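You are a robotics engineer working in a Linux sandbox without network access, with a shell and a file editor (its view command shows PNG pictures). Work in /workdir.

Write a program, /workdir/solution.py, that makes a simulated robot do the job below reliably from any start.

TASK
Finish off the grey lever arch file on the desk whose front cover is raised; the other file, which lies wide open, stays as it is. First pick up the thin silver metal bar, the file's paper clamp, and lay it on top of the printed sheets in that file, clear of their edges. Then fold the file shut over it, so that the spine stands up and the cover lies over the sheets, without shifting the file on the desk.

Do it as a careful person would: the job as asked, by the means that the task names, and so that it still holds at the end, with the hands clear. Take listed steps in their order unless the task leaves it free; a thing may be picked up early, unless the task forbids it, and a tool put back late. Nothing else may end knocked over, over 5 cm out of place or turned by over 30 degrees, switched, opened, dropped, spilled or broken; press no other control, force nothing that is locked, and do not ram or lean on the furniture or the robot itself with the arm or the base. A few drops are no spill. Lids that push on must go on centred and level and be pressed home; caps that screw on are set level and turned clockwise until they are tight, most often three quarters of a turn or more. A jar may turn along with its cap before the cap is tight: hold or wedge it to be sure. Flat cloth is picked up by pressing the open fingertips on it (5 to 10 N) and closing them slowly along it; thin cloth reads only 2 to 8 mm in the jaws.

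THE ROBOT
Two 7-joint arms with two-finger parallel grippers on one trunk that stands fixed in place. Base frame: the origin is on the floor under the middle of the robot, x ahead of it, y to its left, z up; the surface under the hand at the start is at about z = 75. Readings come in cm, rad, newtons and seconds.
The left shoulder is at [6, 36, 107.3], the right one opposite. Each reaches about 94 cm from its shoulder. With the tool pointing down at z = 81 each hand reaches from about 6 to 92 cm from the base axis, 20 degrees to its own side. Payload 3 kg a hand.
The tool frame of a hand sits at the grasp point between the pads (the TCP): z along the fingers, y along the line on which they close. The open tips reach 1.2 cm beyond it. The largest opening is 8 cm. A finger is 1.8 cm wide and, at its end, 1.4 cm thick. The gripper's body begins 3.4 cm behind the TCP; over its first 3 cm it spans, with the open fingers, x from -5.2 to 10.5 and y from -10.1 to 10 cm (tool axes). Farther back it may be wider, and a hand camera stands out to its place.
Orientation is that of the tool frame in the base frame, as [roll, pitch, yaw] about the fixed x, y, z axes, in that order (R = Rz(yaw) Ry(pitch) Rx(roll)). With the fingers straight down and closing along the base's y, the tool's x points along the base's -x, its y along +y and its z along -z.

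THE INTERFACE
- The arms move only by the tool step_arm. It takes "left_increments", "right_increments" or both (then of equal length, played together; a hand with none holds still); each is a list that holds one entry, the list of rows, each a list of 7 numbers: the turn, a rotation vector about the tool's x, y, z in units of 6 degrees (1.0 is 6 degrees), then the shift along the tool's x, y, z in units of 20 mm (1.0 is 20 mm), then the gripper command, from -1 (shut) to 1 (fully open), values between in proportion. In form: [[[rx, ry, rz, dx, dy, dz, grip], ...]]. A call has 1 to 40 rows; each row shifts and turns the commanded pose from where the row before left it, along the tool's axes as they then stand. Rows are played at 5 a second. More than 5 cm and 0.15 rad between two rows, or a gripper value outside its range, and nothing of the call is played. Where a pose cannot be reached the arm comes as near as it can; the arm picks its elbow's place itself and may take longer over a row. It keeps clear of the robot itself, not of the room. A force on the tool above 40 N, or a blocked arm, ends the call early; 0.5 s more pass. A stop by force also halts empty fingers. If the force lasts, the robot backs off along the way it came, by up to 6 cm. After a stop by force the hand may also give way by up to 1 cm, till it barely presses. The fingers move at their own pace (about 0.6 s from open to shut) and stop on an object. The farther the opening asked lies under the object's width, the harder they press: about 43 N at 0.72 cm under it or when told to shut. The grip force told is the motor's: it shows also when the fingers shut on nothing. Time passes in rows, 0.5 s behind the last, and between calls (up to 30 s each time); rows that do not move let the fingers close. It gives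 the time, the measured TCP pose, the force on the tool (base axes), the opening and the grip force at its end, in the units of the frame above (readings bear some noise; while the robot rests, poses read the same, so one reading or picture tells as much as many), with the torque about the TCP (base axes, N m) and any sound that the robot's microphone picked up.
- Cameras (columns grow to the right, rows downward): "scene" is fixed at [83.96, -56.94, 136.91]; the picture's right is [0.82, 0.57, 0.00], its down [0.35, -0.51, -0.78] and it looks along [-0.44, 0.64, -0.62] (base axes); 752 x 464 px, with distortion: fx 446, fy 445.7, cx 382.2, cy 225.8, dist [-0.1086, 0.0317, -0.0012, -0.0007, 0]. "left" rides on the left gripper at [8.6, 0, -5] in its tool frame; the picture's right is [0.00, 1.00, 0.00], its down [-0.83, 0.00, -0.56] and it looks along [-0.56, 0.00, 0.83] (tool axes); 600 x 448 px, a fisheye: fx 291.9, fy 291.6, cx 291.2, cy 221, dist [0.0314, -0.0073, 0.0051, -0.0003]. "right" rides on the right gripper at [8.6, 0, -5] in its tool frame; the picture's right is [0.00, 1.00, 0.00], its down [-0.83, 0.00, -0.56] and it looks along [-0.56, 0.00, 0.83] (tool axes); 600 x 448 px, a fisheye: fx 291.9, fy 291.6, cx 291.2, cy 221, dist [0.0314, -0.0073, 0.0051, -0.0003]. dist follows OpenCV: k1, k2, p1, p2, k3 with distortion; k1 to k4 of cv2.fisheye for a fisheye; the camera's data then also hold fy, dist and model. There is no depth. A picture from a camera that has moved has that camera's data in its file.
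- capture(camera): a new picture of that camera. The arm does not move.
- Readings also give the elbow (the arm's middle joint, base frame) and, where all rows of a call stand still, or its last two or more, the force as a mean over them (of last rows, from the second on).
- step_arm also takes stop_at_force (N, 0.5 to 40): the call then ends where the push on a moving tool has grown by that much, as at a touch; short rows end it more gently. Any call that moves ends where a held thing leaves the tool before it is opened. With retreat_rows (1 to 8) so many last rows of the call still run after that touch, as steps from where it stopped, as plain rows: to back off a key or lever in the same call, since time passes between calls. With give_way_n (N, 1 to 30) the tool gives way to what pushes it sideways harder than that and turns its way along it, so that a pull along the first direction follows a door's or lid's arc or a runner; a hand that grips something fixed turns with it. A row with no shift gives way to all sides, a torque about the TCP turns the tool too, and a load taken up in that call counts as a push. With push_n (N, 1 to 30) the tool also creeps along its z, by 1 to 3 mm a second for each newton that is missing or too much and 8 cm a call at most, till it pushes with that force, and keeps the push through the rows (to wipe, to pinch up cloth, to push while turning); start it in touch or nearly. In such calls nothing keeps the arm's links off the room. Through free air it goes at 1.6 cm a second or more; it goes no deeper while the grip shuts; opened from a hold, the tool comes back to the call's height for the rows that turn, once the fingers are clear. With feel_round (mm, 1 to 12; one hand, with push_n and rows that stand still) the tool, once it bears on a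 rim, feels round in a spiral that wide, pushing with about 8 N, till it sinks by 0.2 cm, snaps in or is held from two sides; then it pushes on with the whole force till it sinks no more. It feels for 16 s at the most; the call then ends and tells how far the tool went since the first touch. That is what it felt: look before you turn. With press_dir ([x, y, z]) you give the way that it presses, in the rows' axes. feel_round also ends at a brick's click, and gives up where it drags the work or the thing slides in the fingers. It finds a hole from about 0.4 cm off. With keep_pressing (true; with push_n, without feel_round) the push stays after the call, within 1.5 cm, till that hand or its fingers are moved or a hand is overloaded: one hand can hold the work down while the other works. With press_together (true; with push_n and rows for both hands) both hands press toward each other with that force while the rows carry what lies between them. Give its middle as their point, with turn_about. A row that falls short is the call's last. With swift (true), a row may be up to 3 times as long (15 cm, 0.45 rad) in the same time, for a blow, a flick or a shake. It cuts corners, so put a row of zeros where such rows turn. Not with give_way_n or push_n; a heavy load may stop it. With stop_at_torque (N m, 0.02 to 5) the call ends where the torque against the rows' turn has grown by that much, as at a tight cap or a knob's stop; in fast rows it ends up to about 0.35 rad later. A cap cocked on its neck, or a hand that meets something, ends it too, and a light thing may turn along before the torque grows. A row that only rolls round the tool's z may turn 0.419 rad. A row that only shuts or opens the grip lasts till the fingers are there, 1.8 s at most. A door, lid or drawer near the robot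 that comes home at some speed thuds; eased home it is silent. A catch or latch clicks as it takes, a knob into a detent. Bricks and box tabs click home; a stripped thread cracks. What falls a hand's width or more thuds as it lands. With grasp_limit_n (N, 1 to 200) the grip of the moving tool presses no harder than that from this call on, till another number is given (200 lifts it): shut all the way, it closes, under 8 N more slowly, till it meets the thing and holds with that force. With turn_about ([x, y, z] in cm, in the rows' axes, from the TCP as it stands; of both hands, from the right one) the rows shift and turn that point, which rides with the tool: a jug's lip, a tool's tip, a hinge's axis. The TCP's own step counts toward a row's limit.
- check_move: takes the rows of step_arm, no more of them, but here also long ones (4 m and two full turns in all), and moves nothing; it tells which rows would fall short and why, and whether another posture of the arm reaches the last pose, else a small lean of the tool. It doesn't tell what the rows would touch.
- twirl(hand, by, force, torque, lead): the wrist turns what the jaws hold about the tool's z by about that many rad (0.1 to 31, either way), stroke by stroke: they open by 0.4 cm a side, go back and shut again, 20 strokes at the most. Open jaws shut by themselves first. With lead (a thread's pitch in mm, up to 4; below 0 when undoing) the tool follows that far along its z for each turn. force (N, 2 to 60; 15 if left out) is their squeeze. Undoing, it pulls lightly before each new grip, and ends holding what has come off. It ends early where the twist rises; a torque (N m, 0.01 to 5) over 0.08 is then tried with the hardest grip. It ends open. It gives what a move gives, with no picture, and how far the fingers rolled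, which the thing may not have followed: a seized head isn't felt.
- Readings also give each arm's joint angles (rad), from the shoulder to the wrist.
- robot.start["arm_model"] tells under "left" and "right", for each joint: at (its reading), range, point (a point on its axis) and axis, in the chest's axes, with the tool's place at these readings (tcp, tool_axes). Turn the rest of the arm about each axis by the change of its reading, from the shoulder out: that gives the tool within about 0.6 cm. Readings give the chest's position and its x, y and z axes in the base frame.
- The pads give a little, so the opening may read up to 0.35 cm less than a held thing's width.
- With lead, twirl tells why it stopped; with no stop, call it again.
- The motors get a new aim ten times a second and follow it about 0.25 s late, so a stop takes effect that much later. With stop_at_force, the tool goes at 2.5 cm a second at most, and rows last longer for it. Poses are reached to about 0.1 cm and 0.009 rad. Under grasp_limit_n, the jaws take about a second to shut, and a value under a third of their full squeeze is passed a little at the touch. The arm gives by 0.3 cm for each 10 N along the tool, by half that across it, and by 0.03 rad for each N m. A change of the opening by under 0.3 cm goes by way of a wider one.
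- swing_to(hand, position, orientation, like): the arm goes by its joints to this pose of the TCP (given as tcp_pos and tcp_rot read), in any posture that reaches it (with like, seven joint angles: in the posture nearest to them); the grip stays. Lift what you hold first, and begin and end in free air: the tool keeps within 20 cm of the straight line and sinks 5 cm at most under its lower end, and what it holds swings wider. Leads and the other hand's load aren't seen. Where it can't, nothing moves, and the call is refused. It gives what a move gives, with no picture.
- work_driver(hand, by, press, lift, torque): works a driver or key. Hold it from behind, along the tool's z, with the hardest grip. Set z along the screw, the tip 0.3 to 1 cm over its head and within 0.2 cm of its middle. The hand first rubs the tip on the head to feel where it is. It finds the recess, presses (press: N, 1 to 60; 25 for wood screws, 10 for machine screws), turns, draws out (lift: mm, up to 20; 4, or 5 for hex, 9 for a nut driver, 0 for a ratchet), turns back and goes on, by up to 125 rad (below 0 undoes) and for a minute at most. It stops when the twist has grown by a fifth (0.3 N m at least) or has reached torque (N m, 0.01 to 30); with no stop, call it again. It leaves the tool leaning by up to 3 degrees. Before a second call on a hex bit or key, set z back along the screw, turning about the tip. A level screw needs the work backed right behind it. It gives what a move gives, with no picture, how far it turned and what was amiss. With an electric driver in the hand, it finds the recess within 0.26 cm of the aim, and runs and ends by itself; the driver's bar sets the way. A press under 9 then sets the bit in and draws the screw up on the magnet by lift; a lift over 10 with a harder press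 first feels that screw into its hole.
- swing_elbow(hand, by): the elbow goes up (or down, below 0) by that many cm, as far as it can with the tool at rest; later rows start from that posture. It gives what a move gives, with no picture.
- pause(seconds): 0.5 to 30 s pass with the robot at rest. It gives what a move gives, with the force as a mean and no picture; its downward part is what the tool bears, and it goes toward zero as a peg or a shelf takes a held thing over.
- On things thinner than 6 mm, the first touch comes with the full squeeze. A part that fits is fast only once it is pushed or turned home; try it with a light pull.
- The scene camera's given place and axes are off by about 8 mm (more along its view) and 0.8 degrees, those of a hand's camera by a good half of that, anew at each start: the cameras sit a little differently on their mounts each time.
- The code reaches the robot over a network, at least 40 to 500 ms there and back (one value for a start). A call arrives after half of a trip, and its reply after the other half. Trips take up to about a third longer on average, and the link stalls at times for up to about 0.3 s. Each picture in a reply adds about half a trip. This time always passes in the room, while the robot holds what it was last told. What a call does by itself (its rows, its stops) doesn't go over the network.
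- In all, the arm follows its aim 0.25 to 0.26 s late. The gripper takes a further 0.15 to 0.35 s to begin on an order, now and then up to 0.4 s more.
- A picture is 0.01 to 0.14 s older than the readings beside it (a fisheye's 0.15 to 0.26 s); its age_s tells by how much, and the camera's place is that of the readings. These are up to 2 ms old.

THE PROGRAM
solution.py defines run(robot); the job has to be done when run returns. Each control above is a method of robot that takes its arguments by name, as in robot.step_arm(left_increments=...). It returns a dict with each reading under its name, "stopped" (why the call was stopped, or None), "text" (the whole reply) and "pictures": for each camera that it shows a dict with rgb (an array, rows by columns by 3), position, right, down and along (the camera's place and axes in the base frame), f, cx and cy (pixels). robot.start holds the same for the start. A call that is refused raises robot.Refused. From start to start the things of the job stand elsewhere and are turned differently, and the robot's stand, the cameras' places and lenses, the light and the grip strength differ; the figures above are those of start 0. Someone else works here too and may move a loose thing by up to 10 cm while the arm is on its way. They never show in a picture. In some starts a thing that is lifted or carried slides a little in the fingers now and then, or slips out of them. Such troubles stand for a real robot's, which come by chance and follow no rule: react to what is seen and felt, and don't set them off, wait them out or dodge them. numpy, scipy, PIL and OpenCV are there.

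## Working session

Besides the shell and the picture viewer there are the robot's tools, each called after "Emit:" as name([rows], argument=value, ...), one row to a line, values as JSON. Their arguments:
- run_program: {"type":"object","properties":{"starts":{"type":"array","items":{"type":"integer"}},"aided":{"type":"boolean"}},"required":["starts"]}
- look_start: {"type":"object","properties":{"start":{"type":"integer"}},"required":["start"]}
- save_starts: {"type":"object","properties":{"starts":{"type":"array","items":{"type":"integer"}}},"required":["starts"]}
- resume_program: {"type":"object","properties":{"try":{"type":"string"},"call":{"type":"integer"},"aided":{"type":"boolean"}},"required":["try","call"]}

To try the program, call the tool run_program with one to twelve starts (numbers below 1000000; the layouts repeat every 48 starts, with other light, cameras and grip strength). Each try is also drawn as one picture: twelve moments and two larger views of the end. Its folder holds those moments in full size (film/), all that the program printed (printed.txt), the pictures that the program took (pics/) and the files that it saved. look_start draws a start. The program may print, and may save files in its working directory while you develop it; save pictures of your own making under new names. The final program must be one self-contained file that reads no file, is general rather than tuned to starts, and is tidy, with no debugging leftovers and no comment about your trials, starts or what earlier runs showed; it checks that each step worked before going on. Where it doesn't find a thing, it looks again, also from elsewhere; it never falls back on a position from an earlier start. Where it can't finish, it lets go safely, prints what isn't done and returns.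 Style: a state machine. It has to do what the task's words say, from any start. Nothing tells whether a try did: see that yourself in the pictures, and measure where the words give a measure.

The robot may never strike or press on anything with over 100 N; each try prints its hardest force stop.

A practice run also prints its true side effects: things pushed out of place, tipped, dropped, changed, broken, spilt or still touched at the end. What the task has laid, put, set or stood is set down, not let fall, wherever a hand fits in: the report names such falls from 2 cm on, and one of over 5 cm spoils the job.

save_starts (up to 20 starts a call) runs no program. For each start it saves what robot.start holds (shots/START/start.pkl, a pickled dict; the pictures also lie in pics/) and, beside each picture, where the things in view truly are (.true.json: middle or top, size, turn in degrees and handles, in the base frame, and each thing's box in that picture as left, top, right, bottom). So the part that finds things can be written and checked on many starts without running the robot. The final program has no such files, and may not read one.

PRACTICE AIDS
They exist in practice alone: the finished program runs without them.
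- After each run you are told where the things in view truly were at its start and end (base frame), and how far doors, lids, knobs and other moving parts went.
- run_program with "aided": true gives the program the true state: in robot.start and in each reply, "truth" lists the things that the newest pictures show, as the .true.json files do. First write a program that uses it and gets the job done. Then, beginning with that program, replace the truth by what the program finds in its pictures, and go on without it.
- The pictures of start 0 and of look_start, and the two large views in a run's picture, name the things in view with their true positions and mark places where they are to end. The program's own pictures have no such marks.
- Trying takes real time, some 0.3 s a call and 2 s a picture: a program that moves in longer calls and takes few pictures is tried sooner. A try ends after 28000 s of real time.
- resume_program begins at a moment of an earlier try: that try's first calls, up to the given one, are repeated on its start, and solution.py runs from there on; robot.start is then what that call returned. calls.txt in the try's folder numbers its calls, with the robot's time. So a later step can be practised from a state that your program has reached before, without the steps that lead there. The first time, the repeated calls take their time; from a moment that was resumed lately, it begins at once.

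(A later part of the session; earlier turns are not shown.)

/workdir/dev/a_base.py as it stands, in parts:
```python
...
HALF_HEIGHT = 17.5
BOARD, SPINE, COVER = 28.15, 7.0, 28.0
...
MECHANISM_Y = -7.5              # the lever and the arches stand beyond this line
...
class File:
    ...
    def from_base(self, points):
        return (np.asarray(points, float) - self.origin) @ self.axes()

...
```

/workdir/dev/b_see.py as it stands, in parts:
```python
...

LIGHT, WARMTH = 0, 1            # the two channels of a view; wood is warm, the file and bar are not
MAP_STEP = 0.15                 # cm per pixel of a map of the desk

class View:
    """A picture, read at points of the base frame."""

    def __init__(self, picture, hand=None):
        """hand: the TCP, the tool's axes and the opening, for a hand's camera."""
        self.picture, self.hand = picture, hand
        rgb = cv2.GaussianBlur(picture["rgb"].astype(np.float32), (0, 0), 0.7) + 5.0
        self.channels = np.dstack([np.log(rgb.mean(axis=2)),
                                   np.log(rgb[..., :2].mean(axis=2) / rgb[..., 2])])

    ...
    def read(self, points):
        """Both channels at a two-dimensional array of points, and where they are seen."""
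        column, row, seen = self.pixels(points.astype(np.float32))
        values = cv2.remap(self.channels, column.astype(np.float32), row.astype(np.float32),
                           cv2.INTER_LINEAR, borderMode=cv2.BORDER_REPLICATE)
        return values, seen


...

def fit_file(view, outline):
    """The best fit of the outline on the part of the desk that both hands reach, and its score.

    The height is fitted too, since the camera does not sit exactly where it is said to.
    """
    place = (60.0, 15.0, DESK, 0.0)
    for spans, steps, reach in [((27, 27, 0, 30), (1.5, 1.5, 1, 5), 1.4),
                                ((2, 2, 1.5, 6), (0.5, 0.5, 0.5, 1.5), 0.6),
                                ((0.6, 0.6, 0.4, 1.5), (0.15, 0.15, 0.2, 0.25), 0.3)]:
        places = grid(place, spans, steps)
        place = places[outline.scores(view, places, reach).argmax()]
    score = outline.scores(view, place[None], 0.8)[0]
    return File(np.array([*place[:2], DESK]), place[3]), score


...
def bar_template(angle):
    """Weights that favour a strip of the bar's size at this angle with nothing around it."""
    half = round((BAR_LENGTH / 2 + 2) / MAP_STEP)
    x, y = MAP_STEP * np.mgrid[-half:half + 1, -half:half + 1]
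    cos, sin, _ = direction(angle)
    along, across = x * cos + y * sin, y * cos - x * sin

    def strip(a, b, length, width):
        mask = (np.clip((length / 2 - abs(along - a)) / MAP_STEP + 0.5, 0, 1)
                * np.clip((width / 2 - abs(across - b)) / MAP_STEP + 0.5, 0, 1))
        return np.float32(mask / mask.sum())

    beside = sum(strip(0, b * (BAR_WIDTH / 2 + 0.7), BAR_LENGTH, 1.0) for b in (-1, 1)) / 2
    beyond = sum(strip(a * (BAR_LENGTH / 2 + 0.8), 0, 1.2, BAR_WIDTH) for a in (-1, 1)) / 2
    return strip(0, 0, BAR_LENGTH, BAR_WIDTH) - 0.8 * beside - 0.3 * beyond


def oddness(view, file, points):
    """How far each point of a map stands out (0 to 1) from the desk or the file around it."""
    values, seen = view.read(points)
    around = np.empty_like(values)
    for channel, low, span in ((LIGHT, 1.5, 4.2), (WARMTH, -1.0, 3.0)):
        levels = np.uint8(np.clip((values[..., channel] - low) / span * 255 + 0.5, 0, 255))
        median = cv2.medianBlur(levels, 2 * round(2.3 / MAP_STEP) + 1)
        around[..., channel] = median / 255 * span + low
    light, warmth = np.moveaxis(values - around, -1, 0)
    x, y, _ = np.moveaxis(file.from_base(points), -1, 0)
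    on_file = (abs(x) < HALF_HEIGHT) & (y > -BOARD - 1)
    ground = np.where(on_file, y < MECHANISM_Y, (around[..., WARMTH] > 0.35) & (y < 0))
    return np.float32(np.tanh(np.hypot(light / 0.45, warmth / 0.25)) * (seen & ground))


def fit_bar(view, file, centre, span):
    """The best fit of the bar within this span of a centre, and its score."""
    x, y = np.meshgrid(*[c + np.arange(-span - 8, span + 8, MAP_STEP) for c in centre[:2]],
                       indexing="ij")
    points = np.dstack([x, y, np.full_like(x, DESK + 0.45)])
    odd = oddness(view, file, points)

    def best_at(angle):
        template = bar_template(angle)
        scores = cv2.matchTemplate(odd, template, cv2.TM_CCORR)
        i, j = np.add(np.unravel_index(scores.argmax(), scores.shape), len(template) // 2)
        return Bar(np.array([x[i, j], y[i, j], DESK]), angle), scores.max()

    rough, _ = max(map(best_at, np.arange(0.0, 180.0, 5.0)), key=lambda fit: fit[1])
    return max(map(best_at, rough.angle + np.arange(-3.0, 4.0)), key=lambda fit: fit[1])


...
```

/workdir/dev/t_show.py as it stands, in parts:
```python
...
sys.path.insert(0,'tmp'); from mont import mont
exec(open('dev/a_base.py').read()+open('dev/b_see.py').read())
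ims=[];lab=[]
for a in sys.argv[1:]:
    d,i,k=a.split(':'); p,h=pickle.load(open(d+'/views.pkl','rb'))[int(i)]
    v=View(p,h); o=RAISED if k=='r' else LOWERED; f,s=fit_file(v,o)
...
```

View /workdir/tmp/m1.png

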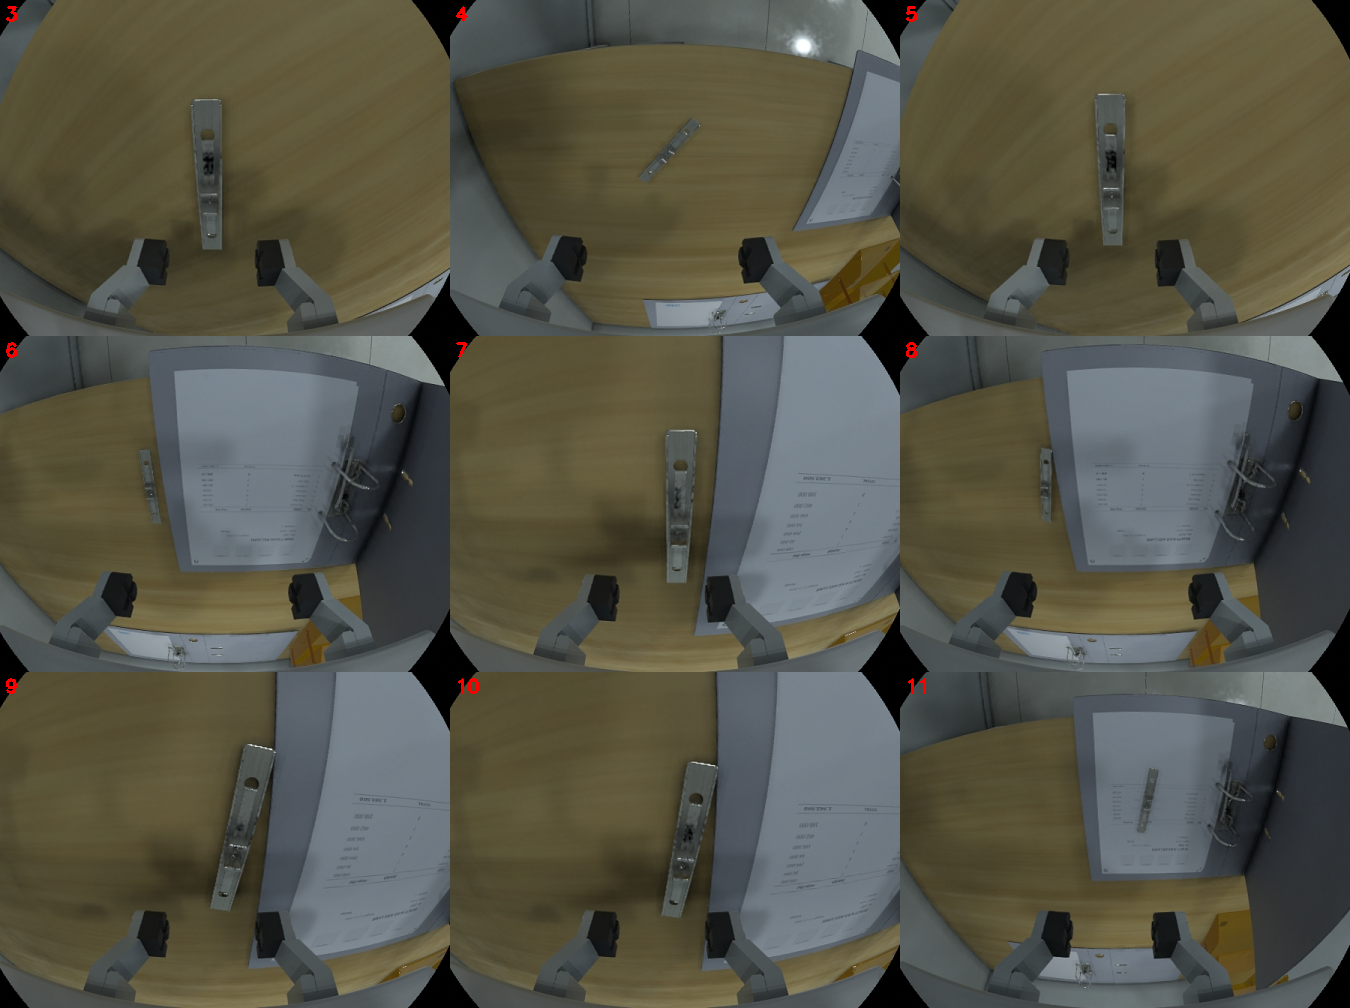

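```bash
cd /workdir && cp dev/b_see.py tmp/b_see_old.py && python - <<'EOF'
s=open('dev/b_see.py').read()
a=s.index('def oddness'); b=s.index('def fit_bar')
s=s[:a]+'''def local_median(values, low, span):
    """The median within a few widths of the bar, for a map with values from low to low + span."""
    levels = np.uint8(np.clip((values - low) / span * 255 + 0.5, 0, 255))
    return cv2.medianBlur(levels, 2 * round(2.3 / MAP_STEP) + 1) / 255 * span + low


def oddness(view, file, points):
    """How far each point of a map stands out (0 to 1) from the desk or the file under it."""
    values, seen = view.read(points)
    light, warmth = np.moveaxis(values, -1, 0)
    x, y, _ = np.moveaxis(file.from_base(points), -1, 0)
    beyond_board = np.maximum(abs(x) - HALF_HEIGHT, -BOARD - y)
    maybe_file, maybe_desk = beyond_board < 1.2, beyond_board > -1.2

    def usual_warmth(region, otherwise):
        return np.median(warmth[seen & region]) if (seen & region).any() else otherwise

    wood = usual_warmth(~maybe_file & (warmth > WOODY), 2 * WOODY)
    desk = local_median(np.where(maybe_file, wood, warmth), -1.0, 3.0)
    tint = np.minimum(np.where(maybe_desk, abs(warmth - desk), np.inf),
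                      np.where(maybe_file, abs(warmth - usual_warmth(~maybe_desk, 0.0)), np.inf))
    shade = light - local_median(light, 1.5, 4.2)
    ground = np.where(maybe_file, y < MECHANISM_Y, (desk > WOODY) & (y < 0))
    return np.float32(np.tanh(np.hypot(shade / 0.45, tint / 0.25)) * (seen & ground))


'''+s[b:]
s=s.replace('''LIGHT, WARMTH = 0, 1            # the two channels of a view; wood is warm, the file and bar are not
''','''WOODY = 0.35                    # wood is warmer in colour than this, the file and the bar are not
''')
s=s.replace('''    """A picture, read at points of the base frame."""''','''    """A picture as two channels, lightness and warmth, to be read at points of the base frame."""''')
open('dev/b_see.py','w').write(s)
EOF
cat > dev/t_bar.py <<'EOF'
import pickle,sys,glob,re
sys.path.insert(0,'tmp'); from mont import mont
N={}; exec(open('dev/a_base.py').read()+open('dev/b_see.py').read(),N)
O={}; exec(open('dev/a_base.py').read()+open('tmp/b_see_old.py').read(),O)
import numpy as np, cv2
from multiprocessing import Pool
def work(d):
    V=pickle.load(open(d+'/views.pkl','rb')); out=[]
    f,_=N['fit_file'](N['View'](*V[1]),N['RAISED'])
    for i,(p,h) in enumerate(V[:-1]):
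        c=h[0]+([10,0,0] if h[0][2]>90 else 0); span=22 if h[0][2]>90 else 12
        v=N['View'](p,h); a,sa=N['fit_bar'](v,f,c,span); b,sb=O['fit_bar'](O['View'](p,h),f,c,span)
        odd=N['oddness']
        def masked(view,file,points):
            o=odd(view,file,points); r=points-a.centre; u=N['direction'](a.angle); w=N['direction'](a.angle+90)
            return o*~((abs(r@u)<8)&(abs(r@w)<2))
        N['oddness']=masked; _,s2=N['fit_bar'](v,f,c,span); N['oddness']=odd
        flag=np.linalg.norm(a.centre-b.centre)>0.5 and max(sa,sb)>0.25
        out.append(f'{sa:.2f}/{sb:.2f}/{s2:.2f}'.replace('0.','.')+(f'<{i}:{np.round(a.centre[:2],1)},{a.angle:.0f} vs {np.round(b.centre[:2],1)},{b.angle:.0f}>' if flag else ''))
    return d.split('/')[1]+' '+' '.join(out)
ds=[d for a in sys.argv[1:] for d in sorted(glob.glob(f'runs/{a}*'))]
cv2.setNumThreads(1)
for r in Pool(4).map(work,ds): print(r)
EOF
time python dev/t_bar.py 011 012
```

```text
011_start1 .28/.18/.25<0:[43.9 -6.6],89 vs [ 74.2 -12.9],11> .29/.17/.25<1:[79.5  1.8],89 vs [ 50.4 -12.8],174> .28/.18/.27<2:[43.9 -6.6],89 vs [ 74.4 -12.7],11> .68/.68/.25 .69/.69/.20 .71/.71/.30 .71/.71/.28 .50/.49/.31
011_start2 .74/.74/.27 .76/.76/.29 .74/.74/.25 .75/.75/.19 .55/.54/.28
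011_start23 .30/.30/.25 .26/.25/.24<1:[74.6 -3. ],91 vs [ 77.9 -17.6],174> .25/.25/.25<2:[74.2 -3.1],85 vs [ 82.  -16.8],32> .72/.72/.13 .66/.66/.32 .58/.59/.26
011_start3 .26/.21/.25<0:[39.4 -7.5],91 vs [ 82.  -26.4],173> .27/.27/.27 .27/.20/.24<2:[39.4 -7.4],91 vs [ 81.8 -26.2],168> .73/.73/.21 .66/.66/.13 .62/.62/.27
011_start32 .32/.17/.31<0:[ 44.1 -10.9],89 vs [ 74.8 -17. ],10> .29/.29/.28 .33/.18/.30<2:[ 44.  -11.1],91 vs [ 74.9 -17.1],10> .75/.75/.24 .74/.74/.15 .50/.49/.30
011_start5 .32/.19/.27<0:[44.  -2.3],88 vs [ 81.8 -15.8],13> .30/.30/.28 .31/.20/.28<2:[ 44.  -11.1],89 vs [ 82.  -15.9],13> .70/.70/.25 .46/.46/.15 .63/.63/.11 .70/.70/.12 .68/.68/.13 .46/.45/.24
012_start10 .66/.66/.31 .73/.73/.29 .67/.67/.30 .20/.20/.16 .75/.75/.39 .75/.75/.17 .55/.54/.29
012_start11 .63/.63/.30 .31/.32/.27<1:[ 34.1 -10.9],91 vs [ 77.  -15.1],172> .69/.69/.29 .67/.67/.11 .52/.52/.32
012_start12 .75/.75/.32 .69/.69/.28 .74/.74/.30 .66/.66/.09 .75/.75/.26 .62/.62/.10 .53/.52/.29
012_start4 .60/.60/.35 .28/.17/.24<1:[44.2  2.8],89 vs [ 50.8 -12.4],174> .58/.58/.33 .77/.77/.06 .57/.57/.28
012_start6 .71/.71/.26 .27/.18/.25<1:[43.8  7.7],89 vs [50.5 -7.3],176> .71/.71/.26 .58/.58/.09 .71/.71/.05 .73/.73/.07 .58/.58/.28
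012_start7 .75/.75/.32 .29/.17/.25<1:[44.2  2.4],89 vs [ 51.  -12.8],175> .76/.76/.32 .74/.74/.06 .77/.77/.11 .73/.73/.07 .62/.36/.27<6:[ 62.3 -14.2],-2 vs [ 60.8 -12.7],4> .61/.46/.18<7:[ 62.3 -14.3],-1 vs [ 62.3 -14.9],-2> .54/.38/.25<8:[ 62.2 -14. ],169 vs [ 63.4 -15.1],-1> .53/.44/.10<9:[ 62.  -14.3],171 vs [ 62.5 -15. ],177> .53/.43/.09<10:[ 62.2 -14.3],172 vs [ 62.9 -15.1],178> .60/.59/.30
012_start8 .69/.69/.22 .39/.39/.30 .69/.69/.22 .72/.72/.15 .53/.51/.29
012_start9 .74/.74/.34 .28/.16/.27<1:[79.5  7.7],88 vs [74.3 -7.1],12> .74/.74/.32 .77/.77/.06 .72/.72/.05 .53/.52/.27
real	0m14.332s
user	0m26.799s
sys	0m1.191s
```

```bash
cd /workdir && ls dev && cat dev/build.sh && cat dev/a_base.py dev/b_see.py
```

```text
a_base.py
b_see.py
build.sh
c_move.py
d_job.py
e1.py
e2.py
e3.py
e4.py
e5.py
e6.py
lib.py
reach.py
sum.py
t_bar.py
t_cov.py
t_see.py
t_show.py
z_dev.py
#!/bin/sh
cd /workdir
if [ "$1" = final ]; then cat dev/a_base.py dev/b_see.py dev/c_move.py dev/d_job.py > solution.py
else cat dev/a_base.py dev/b_see.py dev/c_move.py dev/d_job.py dev/z_dev.py > solution.py; fi
python -c "import ast;ast.parse(open('solution.py').read())" && python -c "import solution"
"""Lay the paper clamp on the sheets of the lever arch file, then fold the file shut.

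The right hand picks the bar up and sets it down on the sheets. It then takes the
cover's edge loosely between its fingers and lowers it onto the arches. The file is
light and slides easily, so the right hand holds the back board while the left hand
pushes the spine upright and the arches snap through the cover's eyelets.

Lengths are in cm, angles in degrees, forces in N.
"""
import itertools
from collections import Counter
from dataclasses import dataclass, replace
from enum import Enum, auto

import cv2
import numpy as np
from scipy.spatial.transform import Rotation

DESK = 75.0                     # nominal height of the desk; felt again where it matters
UP = np.array([0.0, 0.0, 1.0])

# The hand and the arm.
TIP = 1.2                       # the fingertips reach this far beyond the TCP
HALF_FINGER = 0.9
WIDE = 8.0                      # largest opening
RIGHT_SHOULDER = np.array([6.0, -36.0, 107.3])
WRIST_BACK, WRIST_OUT = 20.7, 8.8
ARM_LENGTH = 71.9               # shoulder to wrist, stretched

# The bar.
BAR_LENGTH, BAR_WIDTH = 11.8, 1.5

# The file. Its frame lies on the desk, under the middle of the fold between back board
# and spine: x runs along that fold, y from the board's free edge toward the spine.
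HALF_HEIGHT = 17.5
BOARD, SPINE, COVER = 28.15, 7.0, 28.0
CARD = 0.27                     # thickness of the boards
SHEETS_X, SHEETS_Y = (-14.8, 15.3), (-25.5, -4.3)
MECHANISM_Y = -7.5              # the lever and the arches stand beyond this line
COVER_FOLD = 108.0              # the raised cover rests against the spine at this angle
ON_ARCHES = 70.5                # at this angle of the spine the cover meets the arches


def direction(angle):
    """The level unit vector that is turned by this angle from the base's x."""
    return np.array([np.cos(np.radians(angle)), np.sin(np.radians(angle)), 0.0])


def turn_between_lines(a, b):
    """The smallest turn that lays a line at angle b onto one at angle a."""
    return (a - b + 90.0) % 180.0 - 90.0


def cover_section(spine):
    """(y, z) of the cover's fold and of its free edge, with the spine raised by this angle."""
    fold = SPINE * direction(spine)[:2] + [0.0, CARD / 2]
    return fold, fold + COVER * direction(spine + COVER_FOLD)[:2]


@dataclass
class Bar:
    centre: np.ndarray
    angle: float

    def ends(self):
        return self.centre + np.outer([-0.5, 0.5], BAR_LENGTH * direction(self.angle))


@dataclass
class File:
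    origin: np.ndarray
    angle: float

    def axes(self):
        return np.column_stack([direction(self.angle), direction(self.angle + 90), UP])

    def to_base(self, points):
        return np.asarray(points, float) @ self.axes().T + self.origin

    def from_base(self, points):
        return (np.asarray(points, float) - self.origin) @ self.axes()

    def has_on_sheets(self, bar, margin):
        x, y, _ = self.from_base(bar.ends()).T
        room = min(x.min() - SHEETS_X[0], SHEETS_X[1] - x.max(),
                   y.min() - SHEETS_Y[0], SHEETS_Y[1] - y.max())
        return room > margin + BAR_WIDTH / 2


# ---------------------------------------------------------------- seeing

WOODY = 0.35                    # wood is warmer in colour than this, the file and the bar are not
MAP_STEP = 0.15                 # cm per pixel of a map of the desk


class View:
    """A picture as two channels, lightness and warmth, to be read at points of the base frame."""

    def __init__(self, picture, hand=None):
        """hand: the TCP, the tool's axes and the opening, for a hand's camera."""
        self.picture, self.hand = picture, hand
        rgb = cv2.GaussianBlur(picture["rgb"].astype(np.float32), (0, 0), 0.7) + 5.0
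        self.channels = np.dstack([np.log(rgb.mean(axis=2)),
                                   np.log(rgb[..., :2].mean(axis=2) / rgb[..., 2])])

    def pixels(self, points):
        """Column, row and whether the camera has the point in its sight."""
        cam = self.picture
        frame = np.array([cam["right"], cam["down"], cam["along"]], np.float32)
        x, y, z = np.moveaxis((points - np.float32(cam["position"])) @ frame.T, -1, 0)
        k = [float(value) for value in cam["dist"]]
        radius = np.maximum(np.hypot(x, y), 1e-6)
        off_axis = np.arctan2(radius, z)
        if cam["model"] == "fisheye":
            t = off_axis ** 2
            scale = off_axis * (1 + t * (k[0] + t * (k[1] + t * (k[2] + t * k[3])))) / radius
            x, y = x * scale, y * scale
        else:
            x, y = x / np.maximum(z, 1.0), y / np.maximum(z, 1.0)
            t = np.minimum(x * x + y * y, 4.0)
            scale = 1 + t * (k[0] + t * (k[1] + t * k[4]))
            x, y = (x * scale + 2 * k[2] * x * y + k[3] * (t + 2 * x * x),
                    y * scale + 2 * k[3] * x * y + k[2] * (t + 2 * y * y))
        column, row = cam["f"] * x + cam["cx"], cam["fy"] * y + cam["cy"]
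        rows, columns = self.channels.shape[:2]
        seen = (off_axis < 1.05) & (column > 1) & (column < columns - 2) & (row > 1) & (row < rows - 2)
        if self.hand is not None:
            seen &= ~self.behind_hand(points)
        return column, row, seen

    def behind_hand(self, points):
        """Whether the line of sight to a point runs through the fingers or the gripper's body."""
        tcp, axes, opening = self.hand
        eye = np.float32((np.asarray(self.picture["position"]) - tcp) @ axes)
        ray = (points - np.float32(tcp)) @ np.float32(axes) - eye
        hidden = np.zeros(points.shape[:-1], bool)
        for side in (1.1, 0.0, -1.1):
            share = (side - eye[0]) / np.minimum(ray[..., 0], -1e-3)
            out = np.abs(eye[1] + share * ray[..., 1]) - opening / 2
            z = eye[2] + share * ray[..., 2]
            finger = (z < TIP + 0.7) & (out > -0.7) & (out < 2.1 + 1.2 * np.maximum(-z, 0))
            hidden |= (share < 1.05) & (finger | (z < -2.4))
        return hidden

    def read(self, points):
        """Both channels at a two-dimensional array of points, and where they are seen."""
        column, row, seen = self.pixels(points.astype(np.float32))
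        values = cv2.remap(self.channels, column.astype(np.float32), row.astype(np.float32),
                           cv2.INTER_LINEAR, borderMode=cv2.BORDER_REPLICATE)
        return values, seen


class Outline:
    """Points along edges of the file, each with the way outward and the step expected there."""

    WOOD_OUTSIDE, DARKER_OUTSIDE, ANY_STEP = range(3)

    def __init__(self, edges):
        """edges: (one end, the other end, outward, kind), in the file's frame."""
        count = 12
        self.points = np.vstack([np.linspace(a, b, count + 2)[1:-1] for a, b, _, _ in edges])
        self.outward = np.repeat([edge[2] for edge in edges], count, axis=0)
        self.kind = np.repeat([edge[3] for edge in edges], count)

    @classmethod
    def with_cover_raised(cls):
        x, z = HALF_HEIGHT, CARD
        (x0, x1), (y0, y1) = SHEETS_X, SHEETS_Y
        return cls([([-x, -BOARD, z], [x, -BOARD, z], [0, -1, 0], cls.WOOD_OUTSIDE),
                    ([x, -BOARD, z], [x, 0, z], [1, 0, 0], cls.WOOD_OUTSIDE),
                    ([-x, -BOARD, z], [-x, 0, z], [-1, 0, 0], cls.ANY_STEP),
                    ([x0, y0, z], [x1, y0, z], [0, -1, 0], cls.DARKER_OUTSIDE),
                    ([x1, y0, z], [x1, y1, z], [1, 0, 0], cls.DARKER_OUTSIDE),
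                    ([x0, y0, z], [x0, y1, z], [-1, 0, 0], cls.DARKER_OUTSIDE)])

    @classmethod
    def with_cover_lowered(cls):
        x = HALF_HEIGHT
        fold, edge = cover_section(ON_ARCHES)
        return cls([([-x, -BOARD, CARD], [x, -BOARD, CARD], [0, -1, 0], cls.WOOD_OUTSIDE),
                    ([x, *edge], [x, *fold], [1, 0, 0], cls.WOOD_OUTSIDE),
                    ([-x, *edge], [-x, *fold], [-1, 0, 0], cls.ANY_STEP),
                    ([-x, *fold], [x, *fold], [0, 1, 0], cls.WOOD_OUTSIDE)])

    def scores(self, view, places, reach):
        """How well the picture shows the edges (up to 1) with the file at each (x, y, z, angle)."""
        x0, y0, z0, angle = places.T[..., None]
        cos, sin = np.cos(np.radians(angle)), np.sin(np.radians(angle))
        sides = []
        for sign in (-1, 1):
            x, y, z = (self.points + sign * reach * self.outward).T
            sides.append(view.read(np.dstack([x0 + cos * x - sin * y, y0 + sin * x + cos * y, z0 + z])))
        (inner, inner_seen), (outer, outer_seen) = sides
        light, warmth = np.moveaxis(outer - inner, -1, 0)
        step = np.choose(self.kind, [warmth / 0.7, -light / 0.35,
                                     np.hypot(light / 0.45, warmth / 0.7)])
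        return (np.tanh(step) * (inner_seen & outer_seen)).mean(axis=1)


RAISED, LOWERED = Outline.with_cover_raised(), Outline.with_cover_lowered()


def grid(centre, spans, steps):
    lines = [c + step * np.arange(-round(span / step), round(span / step) + 1)
             for c, span, step in zip(centre, spans, steps)]
    return np.stack(np.meshgrid(*lines, indexing="ij"), axis=-1).reshape(-1, len(lines))


def fit_file(view, outline):
    """The best fit of the outline on the part of the desk that both hands reach, and its score.

    The height is fitted too, since the camera does not sit exactly where it is said to.
    """
    place = (60.0, 15.0, DESK, 0.0)
    for spans, steps, reach in [((27, 27, 0, 30), (1.5, 1.5, 1, 5), 1.4),
                                ((2, 2, 1.5, 6), (0.5, 0.5, 0.5, 1.5), 0.6),
                                ((0.6, 0.6, 0.4, 1.5), (0.15, 0.15, 0.2, 0.25), 0.3)]:
        places = grid(place, spans, steps)
        place = places[outline.scores(view, places, reach).argmax()]
    score = outline.scores(view, place[None], 0.8)[0]
    return File(np.array([*place[:2], DESK]), place[3]), score


def find_file(view):
    """The file, if it shows with its cover raised."""
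    file, score = fit_file(view, RAISED)
    return file if score > 0.35 else None


def bar_template(angle):
    """Weights that favour a strip of the bar's size at this angle with nothing around it."""
    half = round((BAR_LENGTH / 2 + 2) / MAP_STEP)
    x, y = MAP_STEP * np.mgrid[-half:half + 1, -half:half + 1]
    cos, sin, _ = direction(angle)
    along, across = x * cos + y * sin, y * cos - x * sin

    def strip(a, b, length, width):
        mask = (np.clip((length / 2 - abs(along - a)) / MAP_STEP + 0.5, 0, 1)
                * np.clip((width / 2 - abs(across - b)) / MAP_STEP + 0.5, 0, 1))
        return np.float32(mask / mask.sum())

    beside = sum(strip(0, b * (BAR_WIDTH / 2 + 0.7), BAR_LENGTH, 1.0) for b in (-1, 1)) / 2
    beyond = sum(strip(a * (BAR_LENGTH / 2 + 0.8), 0, 1.2, BAR_WIDTH) for a in (-1, 1)) / 2
    return strip(0, 0, BAR_LENGTH, BAR_WIDTH) - 0.8 * beside - 0.3 * beyond


def local_median(values, low, span):
    """The median within a few widths of the bar, for a map with values from low to low + span."""
    levels = np.uint8(np.clip((values - low) / span * 255 + 0.5, 0, 255))
    return cv2.medianBlur(levels, 2 * round(2.3 / MAP_STEP) + 1) / 255 * span + low


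def oddness(view, file, points):
    """How far each point of a map stands out (0 to 1) from the desk or the file under it."""
    values, seen = view.read(points)
    light, warmth = np.moveaxis(values, -1, 0)
    x, y, _ = np.moveaxis(file.from_base(points), -1, 0)
    beyond_board = np.maximum(abs(x) - HALF_HEIGHT, -BOARD - y)
    maybe_file, maybe_desk = beyond_board < 1.2, beyond_board > -1.2

    def usual_warmth(region, otherwise):
        return np.median(warmth[seen & region]) if (seen & region).any() else otherwise

    wood = usual_warmth(~maybe_file & (warmth > WOODY), 2 * WOODY)
    desk = local_median(np.where(maybe_file, wood, warmth), -1.0, 3.0)
    tint = np.minimum(np.where(maybe_desk, abs(warmth - desk), np.inf),
                      np.where(maybe_file, abs(warmth - usual_warmth(~maybe_desk, 0.0)), np.inf))
    shade = light - local_median(light, 1.5, 4.2)
    ground = np.where(maybe_file, y < MECHANISM_Y, (desk > WOODY) & (y < 0))
    return np.float32(np.tanh(np.hypot(shade / 0.45, tint / 0.25)) * (seen & ground))


def fit_bar(view, file, centre, span):
    """The best fit of the bar within this span of a centre, and its score."""
    x, y = np.meshgrid(*[c + np.arange(-span - 8, span + 8, MAP_STEP) for c in centre[:2]],
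                       indexing="ij")
    points = np.dstack([x, y, np.full_like(x, DESK + 0.45)])
    odd = oddness(view, file, points)

    def best_at(angle):
        template = bar_template(angle)
        scores = cv2.matchTemplate(odd, template, cv2.TM_CCORR)
        i, j = np.add(np.unravel_index(scores.argmax(), scores.shape), len(template) // 2)
        return Bar(np.array([x[i, j], y[i, j], DESK]), angle), scores.max()

    rough, _ = max(map(best_at, np.arange(0.0, 180.0, 5.0)), key=lambda fit: fit[1])
    return max(map(best_at, rough.angle + np.arange(-3.0, 4.0)), key=lambda fit: fit[1])


def find_bar(view, file, centre, span):
    bar, score = fit_bar(view, file, centre, span)
    return bar if score > 0.3 else None
```

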